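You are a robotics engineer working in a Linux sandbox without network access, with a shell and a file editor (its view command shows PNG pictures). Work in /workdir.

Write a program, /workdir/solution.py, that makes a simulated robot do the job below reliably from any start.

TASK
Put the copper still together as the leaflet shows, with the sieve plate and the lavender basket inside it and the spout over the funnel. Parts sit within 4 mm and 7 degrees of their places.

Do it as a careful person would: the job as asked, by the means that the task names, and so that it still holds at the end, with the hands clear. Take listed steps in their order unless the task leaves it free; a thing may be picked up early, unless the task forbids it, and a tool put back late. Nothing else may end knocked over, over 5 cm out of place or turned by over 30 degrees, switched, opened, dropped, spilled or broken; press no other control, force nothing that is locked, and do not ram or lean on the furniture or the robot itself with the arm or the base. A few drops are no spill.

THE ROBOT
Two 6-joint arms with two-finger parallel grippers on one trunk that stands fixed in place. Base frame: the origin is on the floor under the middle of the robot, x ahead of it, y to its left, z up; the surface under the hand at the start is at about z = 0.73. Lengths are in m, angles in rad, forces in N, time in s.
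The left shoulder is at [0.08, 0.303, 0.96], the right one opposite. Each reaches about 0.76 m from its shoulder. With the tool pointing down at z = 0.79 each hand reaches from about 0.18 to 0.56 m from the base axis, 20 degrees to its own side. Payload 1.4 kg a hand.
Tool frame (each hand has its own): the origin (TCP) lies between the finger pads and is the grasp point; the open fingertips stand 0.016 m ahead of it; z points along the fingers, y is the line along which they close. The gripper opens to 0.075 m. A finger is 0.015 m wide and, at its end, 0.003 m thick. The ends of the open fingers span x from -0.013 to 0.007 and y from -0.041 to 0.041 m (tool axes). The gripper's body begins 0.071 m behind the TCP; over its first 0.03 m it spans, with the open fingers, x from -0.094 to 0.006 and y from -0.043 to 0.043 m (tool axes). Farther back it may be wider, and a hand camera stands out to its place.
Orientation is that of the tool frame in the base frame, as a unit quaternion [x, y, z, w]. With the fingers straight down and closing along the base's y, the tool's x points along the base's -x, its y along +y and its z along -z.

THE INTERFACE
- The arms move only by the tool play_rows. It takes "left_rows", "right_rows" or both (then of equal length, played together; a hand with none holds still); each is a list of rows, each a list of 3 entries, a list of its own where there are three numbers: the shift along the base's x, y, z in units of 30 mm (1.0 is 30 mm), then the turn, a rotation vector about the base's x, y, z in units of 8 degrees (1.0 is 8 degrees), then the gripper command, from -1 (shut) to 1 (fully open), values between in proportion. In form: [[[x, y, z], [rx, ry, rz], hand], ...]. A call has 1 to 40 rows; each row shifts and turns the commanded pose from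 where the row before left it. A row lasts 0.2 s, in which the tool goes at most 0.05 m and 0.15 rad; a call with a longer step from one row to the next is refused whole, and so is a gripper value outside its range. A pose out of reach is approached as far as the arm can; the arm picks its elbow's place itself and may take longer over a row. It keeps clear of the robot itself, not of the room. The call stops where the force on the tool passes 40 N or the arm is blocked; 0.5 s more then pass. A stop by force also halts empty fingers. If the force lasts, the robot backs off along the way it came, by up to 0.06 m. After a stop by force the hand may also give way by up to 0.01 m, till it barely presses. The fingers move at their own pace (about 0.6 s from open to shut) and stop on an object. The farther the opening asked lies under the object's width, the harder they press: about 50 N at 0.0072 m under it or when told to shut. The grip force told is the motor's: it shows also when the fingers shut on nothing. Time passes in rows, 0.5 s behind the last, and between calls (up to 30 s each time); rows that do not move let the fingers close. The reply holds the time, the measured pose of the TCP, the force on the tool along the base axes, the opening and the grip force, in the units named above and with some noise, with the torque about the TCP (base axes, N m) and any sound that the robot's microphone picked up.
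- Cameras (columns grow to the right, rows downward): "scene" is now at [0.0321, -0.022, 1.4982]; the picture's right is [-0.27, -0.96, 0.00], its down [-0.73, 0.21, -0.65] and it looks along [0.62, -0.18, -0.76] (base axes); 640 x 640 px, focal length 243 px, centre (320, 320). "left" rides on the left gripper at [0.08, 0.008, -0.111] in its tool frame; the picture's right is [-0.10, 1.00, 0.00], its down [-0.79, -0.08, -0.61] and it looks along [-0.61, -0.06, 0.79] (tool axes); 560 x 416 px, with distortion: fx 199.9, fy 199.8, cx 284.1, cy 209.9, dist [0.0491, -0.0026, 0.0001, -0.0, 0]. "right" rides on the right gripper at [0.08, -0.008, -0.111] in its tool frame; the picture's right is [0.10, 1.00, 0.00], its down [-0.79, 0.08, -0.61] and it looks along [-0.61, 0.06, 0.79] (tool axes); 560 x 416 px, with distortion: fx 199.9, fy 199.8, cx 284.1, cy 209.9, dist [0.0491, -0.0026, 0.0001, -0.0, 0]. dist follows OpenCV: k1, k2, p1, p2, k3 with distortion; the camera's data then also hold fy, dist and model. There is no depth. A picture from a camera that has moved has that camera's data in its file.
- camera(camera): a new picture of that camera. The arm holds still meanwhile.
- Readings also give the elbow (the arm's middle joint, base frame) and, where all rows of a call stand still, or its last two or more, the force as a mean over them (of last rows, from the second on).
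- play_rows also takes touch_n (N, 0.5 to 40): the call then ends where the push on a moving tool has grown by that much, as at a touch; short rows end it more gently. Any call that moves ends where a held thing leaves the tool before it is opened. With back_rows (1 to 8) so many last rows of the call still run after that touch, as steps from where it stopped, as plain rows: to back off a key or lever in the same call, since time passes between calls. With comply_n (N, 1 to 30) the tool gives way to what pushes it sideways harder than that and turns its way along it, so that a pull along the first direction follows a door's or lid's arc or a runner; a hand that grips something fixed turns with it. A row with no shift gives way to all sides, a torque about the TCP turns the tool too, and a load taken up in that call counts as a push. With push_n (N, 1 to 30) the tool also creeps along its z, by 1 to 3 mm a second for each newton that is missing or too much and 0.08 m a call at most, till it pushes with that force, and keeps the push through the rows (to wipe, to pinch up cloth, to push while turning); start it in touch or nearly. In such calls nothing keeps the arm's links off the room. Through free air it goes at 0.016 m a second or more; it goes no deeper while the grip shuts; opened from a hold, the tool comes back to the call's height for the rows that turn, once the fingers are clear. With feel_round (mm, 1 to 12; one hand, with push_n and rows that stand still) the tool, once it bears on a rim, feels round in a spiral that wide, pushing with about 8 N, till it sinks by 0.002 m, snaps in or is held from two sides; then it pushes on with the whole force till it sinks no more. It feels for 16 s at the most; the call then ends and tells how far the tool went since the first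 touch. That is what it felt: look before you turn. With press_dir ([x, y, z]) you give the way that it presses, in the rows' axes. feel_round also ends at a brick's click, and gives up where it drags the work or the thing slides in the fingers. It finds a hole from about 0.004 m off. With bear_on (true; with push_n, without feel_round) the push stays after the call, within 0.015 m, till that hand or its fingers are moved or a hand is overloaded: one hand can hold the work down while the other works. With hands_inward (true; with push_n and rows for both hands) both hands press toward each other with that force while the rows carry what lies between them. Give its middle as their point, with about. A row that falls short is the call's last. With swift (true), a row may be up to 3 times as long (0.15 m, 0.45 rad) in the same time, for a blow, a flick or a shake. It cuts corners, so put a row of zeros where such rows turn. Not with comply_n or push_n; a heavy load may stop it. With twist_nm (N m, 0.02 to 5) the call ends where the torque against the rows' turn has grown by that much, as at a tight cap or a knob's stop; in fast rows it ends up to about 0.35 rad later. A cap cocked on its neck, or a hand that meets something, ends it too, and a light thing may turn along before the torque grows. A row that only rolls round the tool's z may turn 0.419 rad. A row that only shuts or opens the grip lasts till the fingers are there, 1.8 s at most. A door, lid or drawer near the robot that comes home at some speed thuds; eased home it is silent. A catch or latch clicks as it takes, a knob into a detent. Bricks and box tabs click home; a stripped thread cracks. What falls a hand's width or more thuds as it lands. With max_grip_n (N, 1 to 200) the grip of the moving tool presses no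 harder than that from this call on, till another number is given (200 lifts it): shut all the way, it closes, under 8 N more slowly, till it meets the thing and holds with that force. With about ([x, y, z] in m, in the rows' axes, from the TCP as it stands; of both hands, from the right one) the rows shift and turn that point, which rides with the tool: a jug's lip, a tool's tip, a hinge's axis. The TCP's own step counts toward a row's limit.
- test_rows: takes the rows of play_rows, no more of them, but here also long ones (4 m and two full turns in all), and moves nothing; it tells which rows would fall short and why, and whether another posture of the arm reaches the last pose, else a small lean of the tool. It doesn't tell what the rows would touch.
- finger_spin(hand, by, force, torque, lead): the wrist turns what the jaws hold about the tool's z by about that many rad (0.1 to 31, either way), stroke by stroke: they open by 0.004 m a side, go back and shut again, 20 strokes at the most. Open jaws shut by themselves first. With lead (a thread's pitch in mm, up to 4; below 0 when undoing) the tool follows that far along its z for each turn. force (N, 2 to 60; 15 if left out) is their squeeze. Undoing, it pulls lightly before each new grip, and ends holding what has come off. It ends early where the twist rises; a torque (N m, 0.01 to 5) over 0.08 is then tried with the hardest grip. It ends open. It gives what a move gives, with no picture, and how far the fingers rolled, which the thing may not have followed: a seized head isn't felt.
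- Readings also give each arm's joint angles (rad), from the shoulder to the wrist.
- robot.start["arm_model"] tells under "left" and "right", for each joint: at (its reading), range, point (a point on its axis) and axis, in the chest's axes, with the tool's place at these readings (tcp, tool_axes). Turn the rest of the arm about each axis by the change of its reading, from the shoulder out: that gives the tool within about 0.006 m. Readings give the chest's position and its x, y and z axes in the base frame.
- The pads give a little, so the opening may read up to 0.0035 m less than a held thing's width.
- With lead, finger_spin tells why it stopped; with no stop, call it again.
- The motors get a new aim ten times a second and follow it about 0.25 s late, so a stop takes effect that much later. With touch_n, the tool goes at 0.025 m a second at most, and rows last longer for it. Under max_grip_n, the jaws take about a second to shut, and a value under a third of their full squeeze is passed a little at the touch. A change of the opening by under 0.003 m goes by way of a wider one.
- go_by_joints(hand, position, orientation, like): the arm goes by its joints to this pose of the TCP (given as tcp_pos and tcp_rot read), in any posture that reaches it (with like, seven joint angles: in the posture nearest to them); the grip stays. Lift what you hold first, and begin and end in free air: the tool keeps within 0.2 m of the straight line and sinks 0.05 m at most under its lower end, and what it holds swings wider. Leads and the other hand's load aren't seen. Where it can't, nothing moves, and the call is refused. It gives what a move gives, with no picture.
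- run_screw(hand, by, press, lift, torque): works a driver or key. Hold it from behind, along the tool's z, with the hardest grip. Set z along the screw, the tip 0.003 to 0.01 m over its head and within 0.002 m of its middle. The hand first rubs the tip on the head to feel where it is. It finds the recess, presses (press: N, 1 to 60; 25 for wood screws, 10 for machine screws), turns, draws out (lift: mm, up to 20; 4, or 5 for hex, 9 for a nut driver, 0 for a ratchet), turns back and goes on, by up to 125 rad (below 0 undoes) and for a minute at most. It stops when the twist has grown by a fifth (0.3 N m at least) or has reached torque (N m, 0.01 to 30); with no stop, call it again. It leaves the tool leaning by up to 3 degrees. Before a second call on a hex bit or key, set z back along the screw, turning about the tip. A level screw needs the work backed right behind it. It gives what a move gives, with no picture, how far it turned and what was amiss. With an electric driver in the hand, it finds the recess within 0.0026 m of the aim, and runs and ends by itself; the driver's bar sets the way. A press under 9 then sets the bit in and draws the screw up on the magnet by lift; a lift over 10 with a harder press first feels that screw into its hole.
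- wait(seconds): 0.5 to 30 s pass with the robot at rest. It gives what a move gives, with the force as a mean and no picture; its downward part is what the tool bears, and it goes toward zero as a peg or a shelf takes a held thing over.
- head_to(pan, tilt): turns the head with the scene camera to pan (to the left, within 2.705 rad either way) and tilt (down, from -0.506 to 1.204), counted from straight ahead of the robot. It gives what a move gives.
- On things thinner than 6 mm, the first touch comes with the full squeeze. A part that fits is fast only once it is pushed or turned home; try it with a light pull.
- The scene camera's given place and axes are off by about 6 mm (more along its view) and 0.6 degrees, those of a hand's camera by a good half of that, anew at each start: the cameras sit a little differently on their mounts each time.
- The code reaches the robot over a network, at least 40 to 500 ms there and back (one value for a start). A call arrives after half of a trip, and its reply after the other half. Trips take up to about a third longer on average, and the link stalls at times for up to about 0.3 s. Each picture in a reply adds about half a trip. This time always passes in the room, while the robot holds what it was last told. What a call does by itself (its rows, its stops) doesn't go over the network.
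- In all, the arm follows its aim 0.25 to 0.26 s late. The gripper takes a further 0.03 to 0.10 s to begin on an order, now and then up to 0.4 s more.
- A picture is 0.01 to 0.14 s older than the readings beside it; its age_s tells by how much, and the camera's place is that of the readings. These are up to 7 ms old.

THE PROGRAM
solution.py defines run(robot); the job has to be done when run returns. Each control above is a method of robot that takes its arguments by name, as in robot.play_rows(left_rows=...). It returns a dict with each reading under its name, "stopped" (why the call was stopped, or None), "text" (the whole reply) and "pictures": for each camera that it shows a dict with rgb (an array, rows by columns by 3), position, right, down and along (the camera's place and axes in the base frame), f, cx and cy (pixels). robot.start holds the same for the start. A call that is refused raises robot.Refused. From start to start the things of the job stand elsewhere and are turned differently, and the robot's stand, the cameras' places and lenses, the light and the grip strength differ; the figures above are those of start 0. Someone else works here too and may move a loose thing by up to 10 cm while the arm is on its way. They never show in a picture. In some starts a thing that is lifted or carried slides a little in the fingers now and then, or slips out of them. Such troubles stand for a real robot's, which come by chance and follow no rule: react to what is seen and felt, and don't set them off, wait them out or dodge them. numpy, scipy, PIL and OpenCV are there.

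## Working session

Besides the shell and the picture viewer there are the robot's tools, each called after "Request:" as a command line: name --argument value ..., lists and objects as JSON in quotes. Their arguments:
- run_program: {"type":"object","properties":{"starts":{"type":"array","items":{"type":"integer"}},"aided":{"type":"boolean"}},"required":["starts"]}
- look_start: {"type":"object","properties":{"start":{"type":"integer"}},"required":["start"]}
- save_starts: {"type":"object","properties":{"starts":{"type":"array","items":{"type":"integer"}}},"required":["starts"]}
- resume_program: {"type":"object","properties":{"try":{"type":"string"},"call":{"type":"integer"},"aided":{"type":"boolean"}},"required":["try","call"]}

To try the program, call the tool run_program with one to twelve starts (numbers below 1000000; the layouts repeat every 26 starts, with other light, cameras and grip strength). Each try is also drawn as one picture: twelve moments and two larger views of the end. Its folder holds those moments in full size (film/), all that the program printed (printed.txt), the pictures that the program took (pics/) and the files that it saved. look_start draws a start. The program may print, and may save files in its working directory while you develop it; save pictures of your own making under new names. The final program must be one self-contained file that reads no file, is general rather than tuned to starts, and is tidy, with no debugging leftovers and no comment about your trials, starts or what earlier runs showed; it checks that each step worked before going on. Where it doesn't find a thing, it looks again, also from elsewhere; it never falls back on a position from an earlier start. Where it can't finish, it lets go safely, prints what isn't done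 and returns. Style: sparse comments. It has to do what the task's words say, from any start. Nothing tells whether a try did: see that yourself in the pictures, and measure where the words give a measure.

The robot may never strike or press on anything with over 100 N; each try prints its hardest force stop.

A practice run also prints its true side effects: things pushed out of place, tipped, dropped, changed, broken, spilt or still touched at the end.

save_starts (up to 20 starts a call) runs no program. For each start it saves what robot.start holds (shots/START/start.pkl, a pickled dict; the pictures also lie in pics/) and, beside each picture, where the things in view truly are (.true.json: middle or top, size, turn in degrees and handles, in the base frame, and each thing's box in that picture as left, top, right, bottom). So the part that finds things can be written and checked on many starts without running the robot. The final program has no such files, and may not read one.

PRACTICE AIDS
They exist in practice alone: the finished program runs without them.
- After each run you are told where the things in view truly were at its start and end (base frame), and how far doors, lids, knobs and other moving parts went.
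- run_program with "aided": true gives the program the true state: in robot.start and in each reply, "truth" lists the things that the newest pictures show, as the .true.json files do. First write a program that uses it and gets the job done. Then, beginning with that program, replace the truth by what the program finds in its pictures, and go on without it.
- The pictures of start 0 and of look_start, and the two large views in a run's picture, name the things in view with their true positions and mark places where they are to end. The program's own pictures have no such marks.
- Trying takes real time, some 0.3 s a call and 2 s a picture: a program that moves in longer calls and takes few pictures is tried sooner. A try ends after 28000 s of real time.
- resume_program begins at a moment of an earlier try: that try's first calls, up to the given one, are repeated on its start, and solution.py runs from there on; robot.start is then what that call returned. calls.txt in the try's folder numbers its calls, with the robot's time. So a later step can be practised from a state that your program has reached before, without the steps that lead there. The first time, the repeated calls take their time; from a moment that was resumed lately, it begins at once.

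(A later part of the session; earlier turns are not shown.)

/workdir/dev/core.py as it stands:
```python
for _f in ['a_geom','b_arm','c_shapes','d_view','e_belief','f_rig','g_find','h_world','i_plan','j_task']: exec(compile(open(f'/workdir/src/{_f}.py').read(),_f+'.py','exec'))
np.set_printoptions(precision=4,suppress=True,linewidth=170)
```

```bash
cd /workdir; cat src/i_plan.py
```

```text
# ---------------------------------------------------------------- obstacles and paths

CELL, RINGS = 2 * MM, (0, 1, 2, 3, 5, 8, 12, 18, 24, 28, 32, 36)
NOTHING, EFFORT = np.zeros((0, 3)), np.array([1, 1, 0.8, 0.5, 0.5, 0.3])
PARK = {hand: np.array([0.1 * side, -0.45, 2.05, 1.3, 0, 0]) for hand, side in HANDS.items()}


class Terrain:
    """A height map of points and slabs. What is clear of it is also clear all the way up."""

    def __init__(self, points, slabs=(), floor=TABLE):
        corners = np.vstack([points[:, :2]] + [outline for outline, _ in slabs])
        self.low = corners.min(0) - 0.08
        self.size = ((corners.max(0) + 0.08 - self.low) / CELL).astype(int)
        heights = np.full(self.size, floor, np.float32)
        np.maximum.at(heights.ravel(), self.cells(points), points[:, 2])
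        heights = cv2.morphologyEx(heights, cv2.MORPH_CLOSE, np.ones((3, 3)))
        for outline, top in slabs:
            inside = cv2.fillConvexPoly(np.zeros(self.size, np.uint8), ((outline - self.low) / CELL).astype(np.int32)[:, ::-1], 1)
            heights[(inside > 0) & (heights < top)] = top
        self.layers = np.empty((len(RINGS), heights.size), np.float32)
        for k in range(RINGS[-1] + 1):
            if k in RINGS:
                self.layers[RINGS.index(k)] = heights.ravel()
            heights = cv2.dilate(heights, cv2.getStructuringElement(cv2.MORPH_RECT if k % 2 else cv2.MORPH_CROSS, (3, 3)))

    def cells(self, points):
        x, y = (((points[..., k] - self.low[k]) / CELL).astype(np.int32).clip(0, self.size[k] - 1) for k in (0, 1))
        return x * self.size[1] + y

    def room(self, points, rings=len(RINGS)):
        """At least so far are these points from everything."""
        cells, z = self.cells(points), points[..., 2].astype(np.float32)
        room = np.minimum(z - self.layers[0, cells], RINGS[rings - 1] * CELL)
        for k in range(1, rings):
            room = np.minimum(room, np.maximum(z - self.layers[k, cells], RINGS[k - 1] * CELL))
        (_, _, under), (front, side, top) = PLATFORM.cloud.min(0), PLATFORM.cloud.max(0)
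        beyond = np.maximum(np.maximum(points[..., 0] - front, abs(points[..., 1]) - side), np.maximum(z - top, under - z))
        return np.minimum(room, beyond)

    def lift(self, points, ring):
        """How far these points must rise to be above all that lies within a ring's reach of them."""
        return max((self.layers[ring, self.cells(points)] - points[:, 2]).max(), 0)


@functools.cache
def probes(hand, *widths):
    """Points on a gripper that opens to these widths, with the room that each must keep."""
    cloud = FINGERS[1].cloud
    tip = np.vstack([FINGERS[1].pieces[0].corners, thinned(cloud[cloud[:, 2] > -0.012], 7 * MM)])
    shank = np.vstack([p.corners for p in FINGERS[1].pieces[1:]] + [thinned(cloud[cloud[:, 2] < -0.012], 0.016)])
    finger_points = np.vstack([tip + Y * w / 2 for w in widths] + [np.unique(shank, axis=0) + Y * max(widths) / 2])
    body = np.vstack([PALM.cloud[PALM.cloud[:, 2] > -0.15], CAMERAS[hand].cloud])
    points = np.vstack([finger_points, finger_points * (1, -1, 1), thinned(body, 0.024), PALM.pieces[0].corners,
                        CAMERAS[hand].pieces[0].corners])
    return points, np.interp(-points[:, 2], (-0.005, 0.03, 0.07), (1.5 * MM, 4 * MM, 8 * MM))


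def bulk(hand, q):
    """Centres of spheres that cover a gripper roughly."""
    return apply(forward(hand, q), np.array([[0, 0, -0.01], [0.05, 0, -0.11], [-0.01, 0, -0.08], [-0.07, 0, -0.08]]))


class Arm:
    """An arm where it is believed to be mounted, for planning in true joint angles."""

    def __init__(self, hand, stand):
        self.hand, self.stand = hand, stand

    def tool(self, q):
        return self.stand @ forward(self.hand, q)

    def joints(self, T):
        return inverse(self.hand, inv(self.stand) @ T)

    def link_room(self, terrain, q):
        """Room between the links and the terrain, the arm's own shoulder and the other arm, which is parked."""
        hand, idle = self.hand, other(self.hand)
        points, gripper, links = chain(hand, q)[0], bulk(hand, q), limbs(hand, q)
        own = segment_distance(gripper, points[..., :2, :] - [0.1 * Z, 0 * Z], points[..., 1:3, :]).min((-1, -2)) - 0.1
        parked = np.vstack([bulk(idle, PARK[idle]), limbs(idle, PARK[idle])[::2]])
        apart = norm(np.concatenate([gripper, links[..., -3:, :]], -2)[..., None, :] - parked, axis=-1).min((-1, -2))
        ahead = dot(points[..., 4, :] - root(hand), turns(2, q[..., 0])[..., 0]) - 0.08
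        return np.min([terrain.room(apply(self.stand, links)).min(-1) - LIMB_RADIUS, own, apart - 0.14, ahead], 0)

    def room(self, terrain, q, width, load=NOTHING):
        """Room round the whole arm. `load` holds points in the tool's frame."""
        points, keep = probes(self.hand, round(width, 3))
        points, keep = np.vstack([points, load]), np.r_[keep, np.full(len(load), 2 * MM)]
        return np.minimum((terrain.room(apply(self.tool(q), points), 8) - keep).min(-1), self.link_room(terrain, q))

    def hover(self, terrain, T, width, load=NOTHING):
        """The lowest pose straight above this one from which the arm can travel."""
        poses = shifted(T, np.outer(np.arange(0.02, 0.125, 0.005), Z))
        q, margin = self.joints(poses)
        room = np.minimum(self.room(terrain, q, width, load), 0.018)
        worse = (margin < 0.04) | ((room < 0) & (np.maximum.accumulate(room) > 0))
        return poses[np.where(np.cumsum(worse), -1, room).argmax()]

    def route(self, terrain, start, goal, width, load=NOTHING, wanted=0.014):
        """Joint positions that lead to the goal with room to spare, or None."""
        ends = np.array([start, goal])
        tools, at_ends = self.tool(ends), np.minimum(self.room(terrain, ends, width, load), wanted) - 2.5 * MM

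        def clear(a, b):
            q = np.linspace(a, b, int(abs(b - a).max() / 0.025) + 2)
            away = norm(self.tool(q)[:, None, :3, 3] - tools[:, :3, 3], axis=2)
            return (self.room(terrain, q, width, load) >= np.minimum(wanted, (at_ends + 0.15 * away).min(1))).all()

        if clear(start, goal):
            return [goal]
        rng = np.random.default_rng(0)
        shifts = np.vstack([np.outer([0.03, 0.06, 0.1, 0.15], Z), rng.normal(size=(100, 3)) * 0.05 + 0.04 * Z])
        between = rng.dirichlet((1, 1, 0.5), 500) @ [start, goal, PARK[self.hand]]
        between += rng.normal(size=(500, 6)) * (0.2, 0.3, 0.3, 0.3, 0.2, 0.3) - (0, 0.15, 0.1, 0, 0, 0)
        nodes = np.vstack([self.joints(shifted(tools[:, None], shifts))[0].reshape(-1, 6), between, PARK[self.hand]])
        nodes = nodes[(nodes > LOWEST + 0.1).all(1) & (nodes < HIGHEST - 0.1).all(1) & (nodes[:, 2] > 0.65)]
        nodes = np.vstack([ends, nodes[self.room(terrain, nodes, width, load) > wanted + 2 * MM]])
        lengths, checked = norm((nodes[:, None] - nodes) * EFFORT, axis=2) + 0.15, set()
        for _ in range(400):
            path, before = [0], dijkstra(lengths, indices=1, return_predecessors=True)[1]
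            if before[0] < 0:
                break
            while path[-1] != 1:
                path.append(before[path[-1]])
            legs = set(zip(path, path[1:]))
            blocked = [leg for leg in legs - checked if not clear(*nodes[list(leg)])]
            if not blocked:
                return nodes[path[1:]]
            checked |= legs
            for a, b in blocked:
                lengths[a, b] = lengths[b, a] = 0
        return None


# ---------------------------------------------------------------- grasps and relays

AROUND = 24
SPARE = 0.018  # how much wider than a part the fingers come down
LET_GO = 0.012


class Grasps:
    """Tool poses in a part's frame, one row of them round the grip's axis for each place, depth and lean."""

    def __init__(self, name):
        part, rows = PARTS[name], []
        cloud, around = thinned(part.shape.cloud, 4 * MM), np.arange(AROUND) * 2 * np.pi / AROUND
        for a, b, width in part.grips:
            axis, length = frame(a, aligning(Z, unit(b - a))), norm(b - a)
            sites = [length / 2] if length < 0.012 else np.linspace(4 * MM, length - 4 * MM, int(length / 0.015) + 2)
            for site, depth, lean in itertools.product(sites, (1 * MM, 5.5 * MM, 10 * MM), np.arange(-130, 131, 10) * DEG):
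                poses = axis @ frame(site * Z, pointing(around, lean)) @ frame(-depth * Z)
                x, _, z = apply(inv(poses[0]), np.linspace(a, b, 30)).T
                contact = length * ((z < 0.0135) & (z > -0.015) & (x < 0.005) & (x > 0.867 * z - 0.0135)).mean()
                near = apply(inv(poses if part.ways == 1 else poses[:1]), cloud)
                near[..., 1] = abs(near[..., 1]) - width / 2
                pinched = np.min([p.distance(near).min(-1) for p in FINGERS[1].pieces[:2]], 0) < -1.2 * MM
                cost = (1 - min(contact / 0.014, 1)) * 2.5 + np.where(pinched, np.inf, np.zeros(AROUND))
                cost[(np.arange(AROUND) % 6 > 0) & (part.ways == 4)] = np.inf
                if contact > 3.5 * MM and np.isfinite(cost).any():
                    rows.append((poses, cost, width, np.array([a, b])))
        self.poses, self.cost, self.width, self.axis = map(np.array, zip(*rows))
        self.name, self.ways = name, part.ways or AROUND

    def room(self, terrain, hand, tools, rows, widths):
        room = np.zeros(len(tools))
        for width in set(self.width[rows]):
            points, keep = probes(hand, *(min(width + w, OPEN) for w in widths))
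            these = np.flatnonzero(self.width[rows] == width)
            for some in np.array_split(these, len(these) // 400 + 1):
                room[some] = (terrain.room(apply(tools[some], points), 6) - keep).min(1, initial=1)
        return room

    def own_cost(self, R, spare):
        """What each grasp costs wherever the part rests in this rotation, the fingers coming straight down."""
        cloud, tools = apply(frame(X, R), SHAPES[self.name].cloud), frame(X, R) @ self.poses
        lean = np.arccos(-tools[..., 2, 2].clip(-1, 1))
        cost = self.cost + (lean / (45 * DEG)) ** 2 + (tools[..., 2, 1] / 0.4) ** 2
        cost[(lean > 95 * DEG) | (abs(tools[..., 2, 1]) > 0.65)] = np.inf
        if not PARTS[self.name].ways and R[2, 2] > 0.9999:
            row = np.flatnonzero(np.isfinite(cost[:, 0]))
            which, picks = row, tools[row, 0]
        else:
            which = np.nonzero(np.isfinite(cost))
            row, picks = which[0], tools[which]
        extra = tightness(self.room(Terrain(cloud, floor=-1), 'right', picks, row, [spare]) + 1.5 * MM)
        cost[which] += extra[:, None] if which is row else extra
        return cost

    def costs(self, arms, terrain, T, own, spare, rise=0.03):
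        """The cost of every grasp for each arm with the part at T: (arms, rows, around)."""
        costs = np.full((len(arms), *own.shape), np.inf, np.float32)
        row, column = np.nonzero(np.isfinite(own))
        tools = T @ self.poses[row, column]
        for k, arm in enumerate(arms):
            q, margin = arm.joints(np.array([tools, shifted(tools, rise * Z)]))
            margin = margin.min(0)
            good = np.flatnonzero(margin > 0.07)
            room = self.room(terrain, arm.hand, tools[good], row[good], [0, spare])
            if T[0, 3] < 0.3:
                room = np.minimum(room, self.room(terrain, arm.hand, shifted(tools[good], rise * Z), row[good], [spare]))
            room = np.minimum(room, arm.link_room(terrain, q[:, good]).min(0) / 2)
            costs[k, row[good], column[good]] = own[row[good], column[good]] + tightness(room) \
                + 3 * np.exp(-margin[good] / 0.15) + 0.15 * dot(q[0, good, 4:], q[0, good, 4:])
        return costs

    def folded(self, costs):
        """The least cost among grasps that the part's symmetry makes alike."""
        return costs.reshape(2, -1, self.ways, AROUND // self.ways).min(2)


def tightness(room):
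    return np.where(room > -1.2 * MM, 4 * np.exp(-np.maximum(room, -0.01) / (2.5 * MM)) + 8 * (room < 0), np.inf)


grasps_of = functools.lru_cache(3)(Grasps)


def standing(name, R, spot):
    """The pose of a part in this rotation with its middle over a spot and its lowest point on it."""
    shape = SHAPES[name]
    return frame(spot - np.r_[(R @ shape.centre)[:2], (np.vstack(shape.hulls) @ R[2]).min()], R)


def plan_transfer(name, T, goal, arms, terrain, spots, whim=0):
    """The next carry that brings a part nearer to its goal, if need be by way of free spots.

    Returns the cost, the hand, the grasp, its row, the part's pose at release and whether that is the goal.
    """
    grasps = grasps_of(name)
    take = grasps.costs(arms, terrain, T, grasps.own_cost(T[:3, :3], SPARE), SPARE)
    take += whim * np.random.default_rng(whim).random(take.shape[:2])[..., None]
    first = grasps.folded(take)

    def step(target, put, cost, final):
        k, row, fold = np.unravel_index((first + grasps.folded(put)).argmin(), first.shape)
        a, b = (fold + c[k, row, fold::first.shape[2]].argmin() * first.shape[2] for c in (take, put))
        return cost, arms[k].hand, grasps.poses[row, a], row, target @ flat(0, 0, 0, (b - a) * 2 * np.pi / AROUND), final

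    best, last = (np.inf,), np.zeros_like(first)
    if goal is not None:
        rise = terrain.lift(apply(goal, SHAPES[name].cloud), 3) + 0.02
        put = grasps.costs(arms, terrain, goal, grasps.own_cost(goal[:3, :3], LET_GO), LET_GO, rise)
        last = grasps.folded(put)
        best = step(goal, put, (first + last).min(), True)
    stops, penalty = [], 6 if name in TOPPLY else 3
    for group in relay_attitudes(name, T) if np.isfinite(first).any() and np.isfinite(last).any() else ():
        if best[0] < (13 if not stops else 22):
            break
        for release, rest, yaws in group:
            own = grasps.own_cost(release, LET_GO), grasps.own_cost(rest, SPARE)
            for spot, R in itertools.product(spots(), spins(yaws)):
                target = standing(name, R @ release, spot)
                put = grasps.costs(arms, terrain, target, own[0], LET_GO)
                again = grasps.costs(arms, terrain, standing(name, R @ rest, spot), own[1], SPARE)
                stops.append((target, put, grasps.folded(put).ravel() + penalty + 2 * (release is not rest), grasps.folded(again).ravel()))
        if stops:
            puts, takes = (np.array([stop[k] for stop in stops]) for k in (2, 3))
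            onward = (takes + last.ravel()).min(1) if goal is not None else np.zeros(len(stops))
            onward = np.minimum(onward, (takes + (puts + onward[:, None]).min(0)).min(1))
            total = (first.ravel() + puts).min(1) + onward
            if total.min() < best[0]:
                best = step(*stops[total.argmin()][:2], total.min(), False)
    return best if np.isfinite(best[0]) else None


TOPPLY = ('funnel', 'thermometer', 'pillar')
SQUAT = ('burner', 'basket', 'sieve', 'flask', 'stove', 'bucket', 'coil')


def relay_attitudes(name, T):
    """Groups of ways to put a part down for a while: its rotation at release and at rest, and how many yaws to try."""
    if name == 'swan':
        return [[(R, R, 8) for R in turns(0, np.array([-88, 88]) * DEG)]]
    upright = np.eye(3)
    lying = [turns(1, tilt * DEG) for tilt in rest_tilts(name) if tilt < 170]
    if name == 'bucket':
        lying = [T[:3, :3]] * int(abs(tilt_of(T) - np.pi / 2) < 0.1)
    rocking = [(turns(1, 20 * DEG), upright, 6)] * (name in SQUAT and not PARTS[name].ways)
    return [[(upright, upright, {0: 1, 4: 5, 1: 8}[PARTS[name].ways])], rocking + [(R, R, 8) for R in lying]]
```

```bash
cd /workdir; cat src/j_task.py
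```

```text
# ---------------------------------------------------------------- the job

DELICATE = ('flask', 'funnel', 'basket', 'thermometer')
HIGH = TABLE + 0.095  # above every loose part, wherever it may have got to
PATIENCE = 10


class Setback(Exception):
    """A step did not work out; the state of things must be looked at anew."""


def slide_spread(tool, down, turn, astray=0.3):
    """How a held thing may have moved between the pads, as a twist in the tool's frame."""
    cov, gravity = variances(np.array([astray, 0.2, astray]) * MM, np.array([0.5, turn, 0.5]) * DEG), tool[2, :3] * (1, 0, 1)
    cov[:3, :3] += np.outer(gravity, gravity) * (down * MM) ** 2
    return cov


class Builder:
    def __init__(self, robot):
        self.world = World()
        self.belief = self.world.belief
        self.rig = Rig(robot, self.belief)
        self.parked, self.doubted, self.tries = set(), set(), collections.Counter()
        self.origin, self.clearness, self.checked, self.trace = None, 0.0, False, []

    # Moving

    def held(self, hand):
        return next((name for name, holder in self.belief.holder.items() if holder == hand), None)

    def load(self, hand):
        name = self.held(hand)
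        return apply(self.belief.pose[name], thinned(SHAPES[name].cloud, 7 * MM)) if name else NOTHING

    def span(self, hand):
        return self.rig.width(hand) if self.held(hand) else self.rig.opening[hand]

    def guard(self, hand, stopped):
        name = self.held(hand)
        if name and self.rig.width(hand) < 3 * MM:
            self.belief.drop(name)
            raise Setback(f'the {name} slipped out of the fingers')
        if stopped:
            raise Setback(f'the {hand} arm: {stopped}')

    def travel(self, hand, q, floor=TABLE):
        self.park(other(hand))
        belief, arm = self.belief, self.world.arm(hand)
        route = arm.route(self.world.terrain(floor=floor), belief.joints(hand), q, self.span(hand), self.load(hand))
        if route is None and floor > TABLE:
            return self.travel(hand, q)
        if route is None:
            raise Setback(f'no clear way for the {hand} arm')
        self.parked.discard(hand)
        self.guard(hand, self.rig.follow(hand, [belief.reading_for(hand, q) for q in route]))

    def park(self, hand):
        if hand not in self.parked:
            self.travel(hand, PARK[hand], HIGH)
            self.parked.add(hand)

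    def glide(self, hand, T, pace=0.012, **options):
        """A short straight move of the real tool to a pose."""
        start = self.rig.pose(hand)
        twist = difference(forward(hand, self.belief.reading_for(hand, self.world.arm(hand).joints(T)[0])), start)
        shares = np.linspace(0, 1, int(max(norm(twist[:3]) / pace, norm(twist[3:]) / 0.06) + 2.8))[1:]
        self.guard(hand, self.rig.play(hand, [nudged(start, twist * s * (2 - s)) for s in shares], **options))

    def hover(self, hand, T):
        return self.world.arm(hand).hover(self.world.terrain(), T, self.span(hand), self.load(hand))

    def rise(self, hand):
        self.glide(hand, self.hover(hand, self.belief.tool(hand)))

    def height(self, hand, T, point):
        return (apply(self.belief.tool(hand), point) - apply(T, point))[2]

    def steer(self, hand, T, point, sink, gain=0.6):
        """One step down that takes out a share of the error by which a point of the tool misses its place at T."""
        now = self.belief.tool(hand) @ frame(point)
        twist = difference(T @ frame(point), now) * gain * (1, 1, 0, 0.4, 0.4, 0.4) - sink * np.eye(6)[2]
        self.glide(hand, nudged(now, twist) @ frame(-point))

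    def approach(self, hand, T, point, low, high):
        """Sinks steadily to a height over T. With the joints' friction, a hand that turns back jumps sideways."""
        for _ in range(14):
            height = self.height(hand, T, point)
            if low < height < high:
                break
            step = 0.7 * (height - max(low, high - 3 * MM))
            self.steer(hand, T, point, np.clip(step, 1.5 * MM, max(4 * MM, step / 2)) if step > 0 else step - MM)

    def press(self, hand, T, point, mouth):
        """Sinks in short steps until the load bears on something. Returns its height over T."""
        free, stalls, gap = self.rig.push(hand), 0, self.height(hand, T, point)
        for _ in range(30):
            push, down = self.rig.push(hand) - free, gap < 2 * MM
            if gap < -6 * MM or push > (1.3 if down else 3) or stalls > (1 if down else 2):
                break
            sink = 8 * MM if 0.012 < gap < mouth - 5 * MM and push < 1 and not stalls else 3.5 * MM
            self.steer(hand, T, point, sink, 0.6 if gap > mouth - 2 * MM else 0.15)
            gap, before = self.height(hand, T, point), gap
            stalls = stalls + 1 if before - gap < 1.2 * MM else 0
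            self.trace.append('%.1f/%.1f' % (gap * 1e3, self.rig.push(hand) - free))
            if before - gap > 2.5 * MM and self.rig.push(hand) - free < 0.8:
                free += 0.4 * (self.rig.push(hand) - free)
        return gap

    # Looking

    def look(self, camera):
        view = self.rig.photo(camera)
        self.world.observe(view)
        for name, (support, edges) in view.seen.items():
            if name in ('base', *self.world.resting_parts()) and edges > 30 and support < 0.26 and not self.world.covered(name):
                self.doubted.add(name)
        return view

    def survey(self):
        world, belief, rig = self.world, self.belief, self.rig
        for hand in HANDS:
            rig.follow(hand, [PARK[hand]])
            self.parked.add(hand)
        rig.take(rig.robot.head_to(pan=-0.2, tilt=1.0))
        views = [rig.photo('scene')]
        views[0].fixed = views[0].blockers = world.robot_layout(views[0])
        clues = [Clues(views[0])]
        for name in ('table', 'base', 'leaflet'):
            world.place_fixture(name, clues)
        world.find_boards(clues)
        world.find_cloth(clues)
        front, left = belief.pose['table'][:2, 3] + (-0.35, 0.53)
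        columns = {'left': (left - 0.14, max(left - 0.4, 0)), 'right': (min(left - 0.66, -0.1), max(left - 0.92, -0.6))}
        for hand in HANDS:
            for y, order in zip(columns[hand], (1, -1)):
                for ahead, lean in ((0.1, 0), (0.17, 20), (0.27, 30))[::order]:
                    x = max(front + ahead, 0.25 + ahead / 4)
                    azimuth = np.arctan2(y - root(hand)[1], x - root(hand)[0]) / 2
                    q, margin = inverse(hand, frame((x, y, 0.92), pointing(azimuth, lean * DEG)))
                    if margin > 0.03:
                        rig.follow(hand, [q], 0.04)
                        views.append(rig.photo(hand))
            rig.follow(hand, [PARK[hand]], 0.04)
        views.append(rig.photo('scene'))
        world.review(views)
        world.review(views)
        clues = [Clues(view) for view in views]
        world.find_boards(clues)
        world.review(views)
        world.find_cloth(clues)
        world.find_parts(list(PARTS), clues)
        world.review(views)
        for name in world.resting_parts():
            world.settle(name)

    def vantage(self, hand, point, near, earlier):
        """Joint angles for a clear picture of a point from well above the loose parts, unlike the earlier ones."""
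        arm, terrain = self.world.arm(hand), self.world.terrain(floor=HIGH)
        azimuth, lean, back = np.mgrid[0:360:15, -20:61:20, 70:200:30].reshape(3, -1)
        tools = frame(point, pointing(azimuth * DEG, lean * DEG)) @ frame(np.outer(back * MM, -Z))
        q, margin = arm.joints(tools)
        sight = unit((tools @ MOUNT[hand])[:, :3, 3] - point)
        cost = norm((q - near) * EFFORT, axis=1) + back / 100 \
            + sum(4 * np.maximum(sight @ unit(view.pose[:3, 3] - point), 0) ** 4 for view in earlier)
        good = np.flatnonzero(margin > 0.1)
        good = good[arm.room(terrain, q[good], self.span(hand), self.load(hand)) > 0.012]
        others = [(SHAPES[name], inv(T)) for name, T in self.world.resting_parts().items()
                  if norm(apply(T, SHAPES[name].centre) - point) > 0.02]
        for k in good[np.argsort(cost[good])[:40]]:
            spots, eye = point + 0.015 * sight[k] + 0.012 * spins(4)[:, 0], (tools[k] @ MOUNT[hand])[:3, 3]
            cost[k] += 5 * max((shape.hides(apply(T, eye), apply(T, spots)).mean() for shape, T in others), default=0)
        good = good[np.argsort(cost[good])[:40]] if len(good) else good
        return q[good[0]] if len(good) else None

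    def view_of(self, point, earlier, hand=None, near=None):
        """One more picture of a point, by the given hand or the nearer one."""
        hand = hand or next(iter(HANDS.keys() - self.parked), 'left' if point[1] > 0 else 'right')
        for hand in (hand, other(hand)):
            q = self.vantage(hand, point, self.belief.joints(hand) if near is None else near, earlier)
            if q is not None:
                self.travel(hand, q, HIGH)
                return self.look(hand)
        for hand in HANDS:
            self.park(hand)
        return self.look('scene')

    def inspect(self, name, views=(), needed=2, hand=None, near=None):
        """Confirms from different sides where a resting thing is, or else looks for it."""
        belief, views = self.belief, list(views)
        point = apply(belief.pose[name], SHAPES[name].centre * (1, 1, 1.4))
        while len(views) < 3:
            views.append(self.view_of(point, views, hand, near))
            self.note('inspect', name, views[-1])
            support, edges = np.array([view.seen.get(name, (0, 0)) for view in views]).T
            if len(views) >= needed and edges.max() > 22 and support @ edges > (0.5 if len(views) < 3 else SURE) * edges.sum():
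                break
            near = None
        else:
            belief.drop(name)
            self.find([name], views)
        self.doubted.discard(name)
        if name in self.world.resting_parts():
            self.note('fault %.2f' % self.world.fault(name) if self.world.ready_for(name) else 'fault -', name)
            self.world.settle(name, min(0.6 + 0.1 * self.tries[name], 1.15) if name not in self.world.seated else 1.15)

    def find(self, names, views):
        clues = [Clues(view) for view in views]
        if 'base' in names:
            self.world.place_fixture('base', clues)
            if 'base' in self.belief.pose:
                self.world.follow_base()
        self.world.find_parts([name for name in names if name in PARTS], clues)
        self.note('found %s' % {n: self.world.log.get(n) for n in names if n in self.belief.pose}, names[0])
        return all(name in self.belief.pose for name in names)

    def search(self, names):
        """Looks for lost things: where they were last, then all over the table, each time from other places."""
        belief, lap = self.belief, max(self.tries[name] for name in names)
        rng, views = np.random.default_rng(lap), []
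        for name in names[:2]:
            if name in belief.last_seen:
                point, around = np.r_[belief.last_seen[name][:2, 3], TABLE + 0.03], []
                for _ in range(3):
                    around.append(self.view_of(point, around))
                    self.note('search', name, around[-1])
                views += around
        if views and self.find(names, views):
            return
        for ahead, aside in itertools.product((-0.2, 0), (0.36, 0.12, -0.12, -0.36)):
            point = np.r_[belief.pose['table'][:2, 3] + (ahead, aside * (1 if ahead else -1)) + rng.normal(size=2) * 0.03, TABLE + 0.04]
            point[0] = np.clip(point[0], 0.28, 0.62)
            views.append(self.view_of(point, views[-1:], 'left' if point[1] > 0 else 'right'))
        for hand in HANDS:
            self.park(hand)
        views.append(self.look('scene'))
        if not self.find([name for name in names if name not in belief.pose], views):
            raise Setback('not found: ' + ', '.join(name for name in names if name not in belief.pose))

    # Handling

    def slide(self, name, *spread):
        A = lever(-self.belief.pose[name][:3, 3])
        self.belief.loosen(name, A @ slide_spread(self.belief.tool(self.belief.holder[name]), *spread) @ A.T)

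    def look_at_load(self, name, *spread):
        """Fits the held part anew, and searches for it between the pads if its edges are not where they were."""
        belief, hand, shape = self.belief, self.belief.holder[name], SHAPES[name]
        self.slide(name, *spread)
        view = self.look(hand)
        support, edges = view.seen.get(name, (0, 0))
        if edges > 30 and support < max(self.clearness - 0.1, 0.5):
            view.blockers = [entry for entry in view.blockers if entry[0] != name]
            tool, options = belief.tool(hand), []
            for down, turn in itertools.product((0, 4, 8, 13, 19), (0, -7, 7, -15, 15, -25, 25, -38, 38)):
                T = tool @ frame(-down * MM * unit(tool[2, :3] * (1, 0, 1)), turns(1, turn * DEG)) @ belief.pose[name]
                A = lever(tool[:3, 3] - apply(T, shape.centre)) @ both(tool)
                options.append(fit(shape, T, A @ slide_spread(tool, 3, 5, 0.7) @ A.T, [view]))
            T, better, _ = max(options, key=lambda option: option[1])
            self.note('slide? %.2f -> %.2f %s' % (support, better, np.round(difference(T, belief.world(name)) * ([1e3] * 3 + [1 / DEG] * 3), 1)), name)
            if better > support + 0.02:
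                belief.pose[name] = inv(tool) @ T
                self.slide(name, 2, 3, 1)
                view = self.look(hand)
                support = view.seen.get(name, (0, 0))[0]
        self.clearness = support
        return view

    def pick(self, name, hand, grasp, row):
        belief, rig, grasps = self.belief, self.rig, grasps_of(name)
        width = grasps.width[row]
        self.travel(hand, self.world.arm(hand).joints(self.hover(hand, belief.pose[name] @ grasp))[0])
        for height in (6 * MM, 0):
            view = self.look(hand)
            self.note('hover' if height else 'at grasp', name, view, difference(belief.tool(hand), belief.pose[name] @ grasp))
            support, edges = view.seen.get(name, (0, 0))
            if edges > 30 and support < 0.36:
                self.doubted.add(name)
                raise Setback(f'the {name} is not where it was')
            if height:
                self.glide(hand, shifted(belief.pose[name] @ grasp, 0.016 * Z))
            self.approach(hand, belief.pose[name] @ grasp, 0 * Z, -1.5 * MM, height + 1.3 * MM)
        self.doubted.discard(name)
        self.origin, self.clearness = belief.pose[name], support
        rig.set_opening(hand, 0, still=6, max_grip_n=16 if name in DELICATE else 28)
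        self.note('shut %.1f of %.1f' % (rig.width(hand) * 1e3, width * 1e3), name, None, difference(belief.tool(hand), belief.pose[name] @ grasp))
        if abs(rig.width(hand) - width + MM) > 3.5 * MM:
            rig.set_opening(hand, min(width + SPARE, OPEN), still=4)
            self.doubted.add(name)
            raise Setback(f'the {name} was not properly in the fingers')
        belief.hand_over(name, hand)
        self.world.seated.discard(name)
        self.slide(name, 0.3, 1.5, 0.4)
        ends = list(grasps.axis[row])
        for point in ends + [ends[0] + 0.03 * np.rint(cross(Z, grasp[:3, 1]))] * (PARTS[name].ways == 4):
            belief.centre_in_grip(name, point)
        self.rise(hand)
        self.note('lifted', name, self.look_at_load(name, 1.2, 2))

    def best_release(self, name, targets):
        """The one of these poses, or of their likes by symmetry, at which the held part is best let go of."""
        belief, hand = self.belief, self.belief.holder[name]
        arm, terrain = self.world.arm(hand), self.world.terrain()
        poses = (np.array(targets)[:, None] @ frame(R=spins(PARTS[name].ways or 48))).reshape(-1, 4, 4)
        tools = poses @ inv(belief.pose[name])
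        rise = terrain.lift(apply(poses[0], SHAPES[name].cloud), 3) + 0.02
        q, margin = arm.joints(shifted(tools[None], np.array([1.5 * MM * Z, rise * Z])[:, None]))
        margin = margin.min(0)
        cost = 3 * np.exp(-margin.clip(0) / 0.15) + 0.15 * dot(q[0, :, 4:], q[0, :, 4:]) - 2 * -tools[:, 2, 2] + 6 * tools[:, 2, 1] ** 2
        good = np.flatnonzero((margin > 0.03) & (tools[:, 2, 2] < 0.2))
        good = good[np.argsort(cost[good])[:400]]
        cost = cost[good] + tightness(arm.room(terrain, q[0, good], min(self.span(hand) + LET_GO, OPEN)) + 0.7 * MM)
        return poses[good[cost.argmin()]] if np.isfinite(cost).any() else None

    def put(self, name, target, final):
        """Lowers the held part into its seat, or on to a free spot, and lets go once it is felt and seen to be down."""
        world, belief, hand = self.world, self.belief, self.belief.holder[name]
        planned, mouth = target @ inv(belief.pose[name]), world.terrain().lift(apply(target, SHAPES[name].cloud), 2)
        foot = 0.028 * Z * (name == 'swan') if final else SHAPES[name].centre

        def aim():
            """The tool's pose with the part down, and the part's foot in the tool's frame."""
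            pose = spun(name, world.goal(name) if final else target, planned @ belief.pose[name])
            return pose @ inv(belief.pose[name]), apply(belief.pose[name], foot)

        def look(tag, *spread):
            view = self.look_at_load(name, *spread)
            self.note(tag, name, view, difference(belief.tool(hand) @ frame(aim()[1]), aim()[0] @ frame(aim()[1])))
            if final and self.doubted & set(bearers(name)):
                raise Setback(f'the seat of the {name} has moved')

        self.travel(hand, world.arm(hand).joints(self.hover(hand, aim()[0]))[0])
        look('over', 0.6, 1)
        if norm(difference(aim()[0], planned) * (1, 1, 1, 0.06, 0.06, 0.06)) > 0.012:
            raise Setback(f'the {name} has slid in the fingers')
        for lap in range(7):
            self.glide(hand, shifted(aim()[0], (mouth + 0.02) * Z))
            for height in (0.011, 4 * MM) if final else (5 * MM,):
                look('near', 0.2, 0.4, 0.1)
                self.approach(hand, *aim(), -1, mouth + height)
            self.note('aligned', name, None, difference(belief.tool(hand) @ frame(aim()[1]), aim()[0] @ frame(aim()[1])))
            self.trace = []
            gap = self.press(hand, *aim(), mouth)
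            self.note('pressed gap %.1f of %.1f %s' % (gap * 1e3, mouth * 1e3, ' '.join(self.trace)), name)
            if not final:
                break
            for bearer in bearers(name):
                belief.loosen(bearer, resting(0.5, 0.3) if bearer == 'base' else resting(0.6, 1, 0.2, 0.6))
            self.slide(name, 0.8, 1, 0.3 if gap < 3 * MM else 1)
            if gap > 3 * MM and abs(gap - mouth) < 4 * MM:
                belief.expect(name, shifted(belief.world(name), (mouth - gap) * Z), resting(99, 99, 1, 99), PARTS[name].parent)
            look('down', 0, 0, 0)
            if max(gap, self.height(hand, *aim())) < 3.3 * MM and world.fault(name) < 1.8:
                break
        else:
            self.rise(hand)
            return False
        self.let_go(name, final)
        return True

    def let_go(self, name, final):
        world, belief, hand = self.world, self.belief, self.belief.holder[name]
        belief.hand_over(name, None)
        T = belief.pose[name]
        if not final and tilt_of(T) < 30 * DEG:
            belief.put(name, straightened(SHAPES[name], T), resting(3, 3, 3, 1))
            belief.pose[name][2, 3] = apply(T, SHAPES[name].cloud)[:, 2].min()
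        belief.loosen(name, loose(2, 5))
        if final:
            noise = resting(1.5, 99, 0.7, 6 if name in WOBBLY else 2.5)
            belief.expect(name, spun(name, world.goal(name), T), noise, PARTS[name].parent)
        self.rig.set_opening(hand, min(self.rig.width(hand) + LET_GO + MM, OPEN), still=5)
        self.rise(hand)
        view = self.look(hand)
        self.note('left', name, view)
        self.inspect(name, [view], 3 if name in WOBBLY else 2, hand)

    def put_aside(self, name, planned=()):
        world, belief = self.world, self.belief
        terrain, present = world.terrain(), belief.world(name)

        def anywhere(rotations):
            return [standing(name, R @ release, spot) for spot in world.free_spots(name, terrain) for R in spins(12) for release in rotations]

        choices = (lambda: planned,
                   lambda: [self.origin] * int(self.origin[2, 3] < TABLE + 0.04 and not world.collides(name, self.origin)),
                   lambda: anywhere([way[0] for group in relay_attitudes(name, self.origin) for way in group]),
                   lambda: anywhere([present[:3, :3]]))
        for choice in choices:
            targets = choice()
            target = self.best_release(name, targets) if targets else None
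            if target is not None:
                return self.put(name, target, False)
        raise Setback(f'nowhere to put the {name}')

    def carry(self, name, wanted):
        """Brings a part to its seat or a step nearer to it; if it is not wanted there, out of the way."""
        world, belief, planned = self.world, self.belief, []
        if name not in belief.holder:
            terrain, before = world.terrain([name]), belief.pose[name]
            plan = plan_transfer(name, before, world.goal(name) if wanted else None, [world.arm(hand) for hand in HANDS],
                                 terrain, functools.cache(lambda: world.free_spots(name, terrain)), max(self.tries[name] - 3, 0))
            if plan is None:
                self.doubted.add(name)
                raise Setback(f'no way to take the {name}')
            cost, hand, grasp, row, target, final = plan
            self.note('plan %s c%.1f lean %.0f %.0f %s' % (hand, cost, 180 - tilt_of(before @ grasp) / DEG, 180 - tilt_of(target @ grasp) / DEG, final or 'relay t%.0f' % (tilt_of(target) / DEG)), name)
            self.rig.opening[hand] = min(grasps_of(name).width[row] + SPARE, OPEN)
            upright = tilt_of(before) < 3 * DEG
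            belief.loosen(name, resting(1.5, 3) if upright else loose(2, 4))
            self.inspect(name, needed=1 if upright else 2, hand=hand, near=world.arm(hand).joints(self.hover(hand, before @ grasp))[0])
            if name not in belief.pose:
                return
            belief.pose[name] = spun(name, belief.pose[name], before)
            if norm(difference(belief.pose[name] @ grasp, before @ grasp) * (1, 1, 1, 0.05, 0.05, 0.05)) > 0.008:
                return
            self.pick(name, hand, grasp, row)
            planned = [] if final else [target]
        target = self.best_release(name, [world.goal(name)]) if wanted and not planned else None
        if target is None or not self.put(name, target, True):
            self.put_aside(name, planned)

    def recover(self):
        for hand in HANDS.keys() - self.parked:
            arm = self.world.arm(hand)
            if not self.held(hand) and self.rig.opening[hand] == 0:
                self.rig.set_opening(hand, 0.03)
            if arm.room(self.world.terrain(), self.belief.joints(hand), self.span(hand), self.load(hand)) < 0.01:
                self.rise(hand)

    def note(self, *args):
        pass

    def advance(self):
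        """Does the next thing that is due."""
        world, belief = self.world, self.belief
        self.doubted &= belief.pose.keys() - belief.holder.keys()
        lost = [name for name in ('base', *PARTS) if name not in belief.pose]
        if self.doubted and 'base' not in lost:
            name = min(self.doubted, key=['base', *PARTS].index)
            self.tries['doubt ' + name] += 1
            belief.loosen(name, resting(2, 1) if name == 'base' else loose(1.5, 3))
            self.inspect(name)
        elif lost:
            self.tries.update(lost)
            self.search(lost)
        elif not self.left_to_do():
            self.look_over()
        else:
            due, self.checked = self.left_to_do()[0], False
            name = next(iter(belief.holder), None) or world.blocker(due) or due
            self.tries[name] += 1
            self.carry(name, name == due and not world.blocker(due))

    def look_over(self):
        views = []
        for name in ('boiler', 'bucket', 'swan'):
            views.append(self.view_of(apply(self.belief.pose[name], SHAPES[name].centre), views[-1:]))
            self.note('final', name, views[-1])
        self.doubted.update(WOBBLY)
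        self.checked = True

    def left_to_do(self):
        return [name for name in PARTS if not self.world.in_place(name)]

    def build(self):
        self.survey()
        self.recovering = False
        while (self.left_to_do() or self.doubted or not self.checked) and max(self.tries.values(), default=0) < PATIENCE:
            try:
                if self.recovering:
                    self.recovering = False
                    self.tries['recover'] += 0.3
                    self.recover()
                self.advance()
            except Setback as setback:
                self.note('SETBACK %s' % setback, 'base')
                self.recovering = True
        for hand in HANDS:
            self.park(hand)
        print('not done:', self.left_to_do(), dict(self.tries))
```

```bash
cd /workdir; cat dev/spy.py dev/dg.py dev/m.py dev/replay.py; cat solution.py; df -h /workdir | tail -1; du -sh runs
```

```text
from core import *
import pickle,time,traceback,resource
from shapes0 import NAMES,truth_pose
from show import draw
class Spy:
    def __init__(s,r): s.r=r;s.start=r.start;s.truth={};pickle.dump(r.start,open('start.pkl','wb'));s.fresh={};s.log=open('log.pkl','wb');s.absorb(r.start);s.n=0
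    def absorb(s,r):
        if r.get('truth'):
            s.fresh={NAMES.get(t['name'],t['name']):t for t in r['truth']};s.truth.update(s.fresh)
    def __getattr__(s,n):
        def f(**k):
            r=getattr(s.r,n)(**k);s.n+=1
            if n=='camera': s.absorb(r);s.last=r
            pickle.dump((n,k,{a:b for a,b in r.items() if a not in('pictures','truth')}),s.log);s.log.flush()
            return r
        return f
class Dev(Builder):
    def __init__(s,robot):
        s.spy=Spy(robot);s.out=open('notes.txt','w');s.rec=open('rec.pkl','wb');s.t0=time.time();super().__init__(s.spy)
    def say(s,*a): print(*a,file=s.out,flush=True)
    def note(s,tag,name,view=None,err=None):
        B=s.belief;h=B.holder.get(name) or (view.name if view is not None and view.name in HANDS else None)
        o='%3d %-8s %-9s'%(s.spy.n,name,tag)
        if err is not None: o+=' e%s'%' '.join('%.1f'%x for x in err[:3]*1e3)+' r%.1f'%(norm(err[3:])/DEG)
        if h: o+=' F%s w%.0f'%(' '.join('%.0f'%x for x in s.rig.reading[h+'_contact_force']),s.rig.width(h)*1e3)
        if view is not None:
            par=PARTS[name].parent if name in PARTS else 'base';F=s.spy.fresh
            o+=' | '+' '.join('%s %.2f/%d'%(n[:4],*view.seen[n]) for n in (name,par) if n in view.seen)
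            low=['%s %.2f/%d'%(n,*v) for n,v in view.seen.items() if v[0]<.33 and v[1]>30 and n in PARTS and n!=name]
            if name in F and name in B.pose:
                mid=lambda n:np.array([{'bucket':.0185,'swan':-.0005}.get(n,0),0,F[n]['size'][2]/2])
                ref=par if par in F and par in B.pose and norm(np.array(F[name]['centre'])-F[par]['centre'])<.15 else None
                if ref:
                    tru=np.array(F[name]['centre'])-F[par]['centre'];bel=apply(B.world(name),mid(name))-apply(B.world(par),mid(par))
                    o+=' | true %s t%d b-t %s t%.1f'%(' '.join('%.0f'%x for x in tru*1e3),F[name]['tilt'],' '.join('%.1f'%x for x in (bel-tru)*1e3),tilt_of(B.world(name))/DEG)
                else: o+=' | abs t%d b-t %s t%.1f'%(F[name]['tilt'],' '.join('%.1f'%x for x in (apply(B.world(name),mid(name))-F[name]['centre'])*1e3),tilt_of(B.world(name))/DEG)
            if low: o+=' LOW '+', '.join(low)
            cv2.imwrite('v%03d_%s_%s.jpg'%(s.spy.n,name,tag.split()[0]),draw(view,2)[::-1,::-1] if view.name in HANDS else draw(view,2))
            pickle.dump(dict(n=s.spy.n,tag=tag,name=name,pic={k:v for k,v in s.spy.last['pictures'][view.name].items() if k!='rgb'},cam=view.name,pose=view.pose,width=view.width,q=view.q,white=view.white,things={n:B.world(n) for n in B.pose},holder=dict(B.holder),tools={h:B.tool(h) for h in HANDS},truth=dict(s.spy.fresh),seen=view.seen),s.rec);s.rec.flush()
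        s.say(o)
    def finish(s):
        F=s.spy.truth;G=truth_pose(F['base']);o=''
        for n in PARTS:
            if n not in F: continue
            c=apply(G,drawn(n)+np.array([{'bucket':.0185,'swan':-.0005}.get(n,0),0,F[n]['size'][2]/2]));e=(F[n]['centre']-c)*1e3
            y=wrap(F[n]['yaw']-F['base']['yaw'],360/PARTS[n].ways) if PARTS[n].ways else 0
            o+=' %s%.1f'%(n[:2],norm(e))+('t%d'%F[n]['tilt'] if F[n]['tilt']>1 else '')+('y%d'%y if abs(y)>1 else '')+('z%.0f'%e[2] if abs(e[2])>1.6 else '')
        s.say('999 FINAL'+o)
        print('calls',s.spy.n,'real %.0f cpu %.0f mem %d'%(time.time()-s.t0,time.process_time(),resource.getrusage(0).ru_maxrss/1e3))
def go(robot,cls=Dev):
    d=cls(robot)
    try: d.build()
    except Exception: print(traceback.format_exc()[-700:])
    d.finish()
import sys,re,glob
for d in sorted(glob.glob('/workdir/runs/%s'%sys.argv[1]),key=lambda d:int(d.split('start')[1])):
    L=open(d+'/notes.txt').read().split('\n');out=[];mis=[]
    for l in L:
        m=re.search(r'fault ([\d.]+)',l);g=re.search(r'gap (-?[\d.]+)',l);s=re.search(r'slide\? ([\d.]+) -> ([\d.]+)',l)
        if m and float(m[1])<3: mis.append(l.split()[1][:3]+m[1].lstrip('0'))
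        if 'SETBACK' in l or 'found' in l or 'relay' in l or 'FINAL' in l or (g and not -3<float(g[1])<3.3) or (s and float(s[2])>float(s[1])+.02):
            if g: l=l[:l.index(' of ')].replace('pressed ','')+'/'+l.split(' of ')[1].split()[0]
            out.append(re.sub(r' +',' ',re.sub(r'np.float64\(([\d.]{4})\d*\)',r'\1',re.sub(r' F-?\d.*','',l.replace('base     SETBACK','!')))).strip()[:210 if 'FINAL' in l else 100])
    n=int(sys.argv[2]) if sys.argv[2:] else 25
    print('==',d.split('/')[-1],' '.join(mis));print('  '+' ; '.join(out[:n]+[o for o in out[n:] if 'FINAL' in o]))
import sys,cv2,glob
from show import *
fs=[f for a in sys.argv[3:] for f in sorted(glob.glob('/workdir/runs/'+a))];c=int(sys.argv[1]);r=int(sys.argv[2])
ims=[]
for f in fs:
    im=cv2.imread(f);h,w=im.shape[:2];im=im[max(h//2-int(r*.8),0):h//2+int(r*1.2),max(w//2-r,0):w//2+r].copy() if r else im
    cv2.putText(im,f.split('/')[-1][:-4],(3,15),0,.5,(0,255,255),1);ims.append(im)
sheet('/workdir/pics/a.png',ims,c)
from spy import *
from t_mount import stream
import glob,json,os
class Replay:
    def __init__(s,d):
        s.L=stream(d+'/log.pkl');s.P=sorted(f for f in glob.glob(d+'/pics/*.png') if '/000_' not in f);s.k=0;s.p=0
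        n=int(d.split('start')[1]);s.start=pickle.load(open(d+'/start.pkl' if os.path.exists(d+'/start.pkl') else f'/workdir/shots/{n}/start.pkl','rb'));s.layout=n%26
    def __getattr__(s,n):
        def f(**k):
            name,args,r=s.L[s.k];s.k+=1;r=dict(r);assert name==n,(name,n,s.k)
            if n=='camera':
                f=s.P[s.p];s.p+=1;j=json.load(open(f[:-3]+'json'));j['rgb']=cv2.imread(f)[...,::-1];r['pictures']={k['camera']:j}
            return r
        return f
def surveyed(d):
    b=Builder(Replay(d));keep={}
    f=b.world.find_parts
    def g(names,clues): keep['clues']=clues;keep['stage']=pickle.dumps(b.belief);f(names,clues)
    b.world.find_parts=g;b.survey();b.world.find_parts=f;return b,keep
if __name__=='__main__':
    import sys
    TR=pickle.load(open('truths.pkl','rb'))
    for d in sorted(glob.glob('/workdir/runs/'+sys.argv[1])):
        b,keep=surveyed(d);B=b.belief;tr=TR[b.rig.robot.layout];G=B.pose['base']@inv(truth_pose(tr['base']));out=d[-10:]
        for n in PARTS:
            if n not in B.pose: out+=' | %s T%d MISSING'%(n,tr[n]['tilt']);continue
            T=B.pose[n];U=G@truth_pose(tr[n]);sh=SHAPES[n]
            e=norm(apply(T,sh.centre)-apply(U,sh.centre))*1e3 if not tr[n]['tilt'] or n!='bucket' else norm(apply(T,sh.centre)-apply(G,np.array(tr[n]['centre'])))*1e3
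            a=tilt_of(T)/DEG;y=wrap(yaw_of(T)-yaw_of(U),2*np.pi/max(PARTS[n].ways,1))/DEG*(PARTS[n].ways>0 and not tr[n]['tilt'])
            if e>6 or abs(a-tr[n]['tilt'])>3 or abs(y)>4 or b.world.log[n][2]<.5: out+=' | %s e%.0f t%.0f/%d y%.0f s%.2f %.2f'%(n,e,a,tr[n]['tilt'],y,*b.world.log[n][:2])
        print(out,flush=True)
import sys,os; os.environ['OMP_NUM_THREADS']=os.environ['OPENBLAS_NUM_THREADS']='1'; sys.path.insert(0,'/workdir/dev')
from spy import *
def run(robot): go(robot)
/dev/vda        252G  4.4G   77G   6% /
2.9G	runs
```

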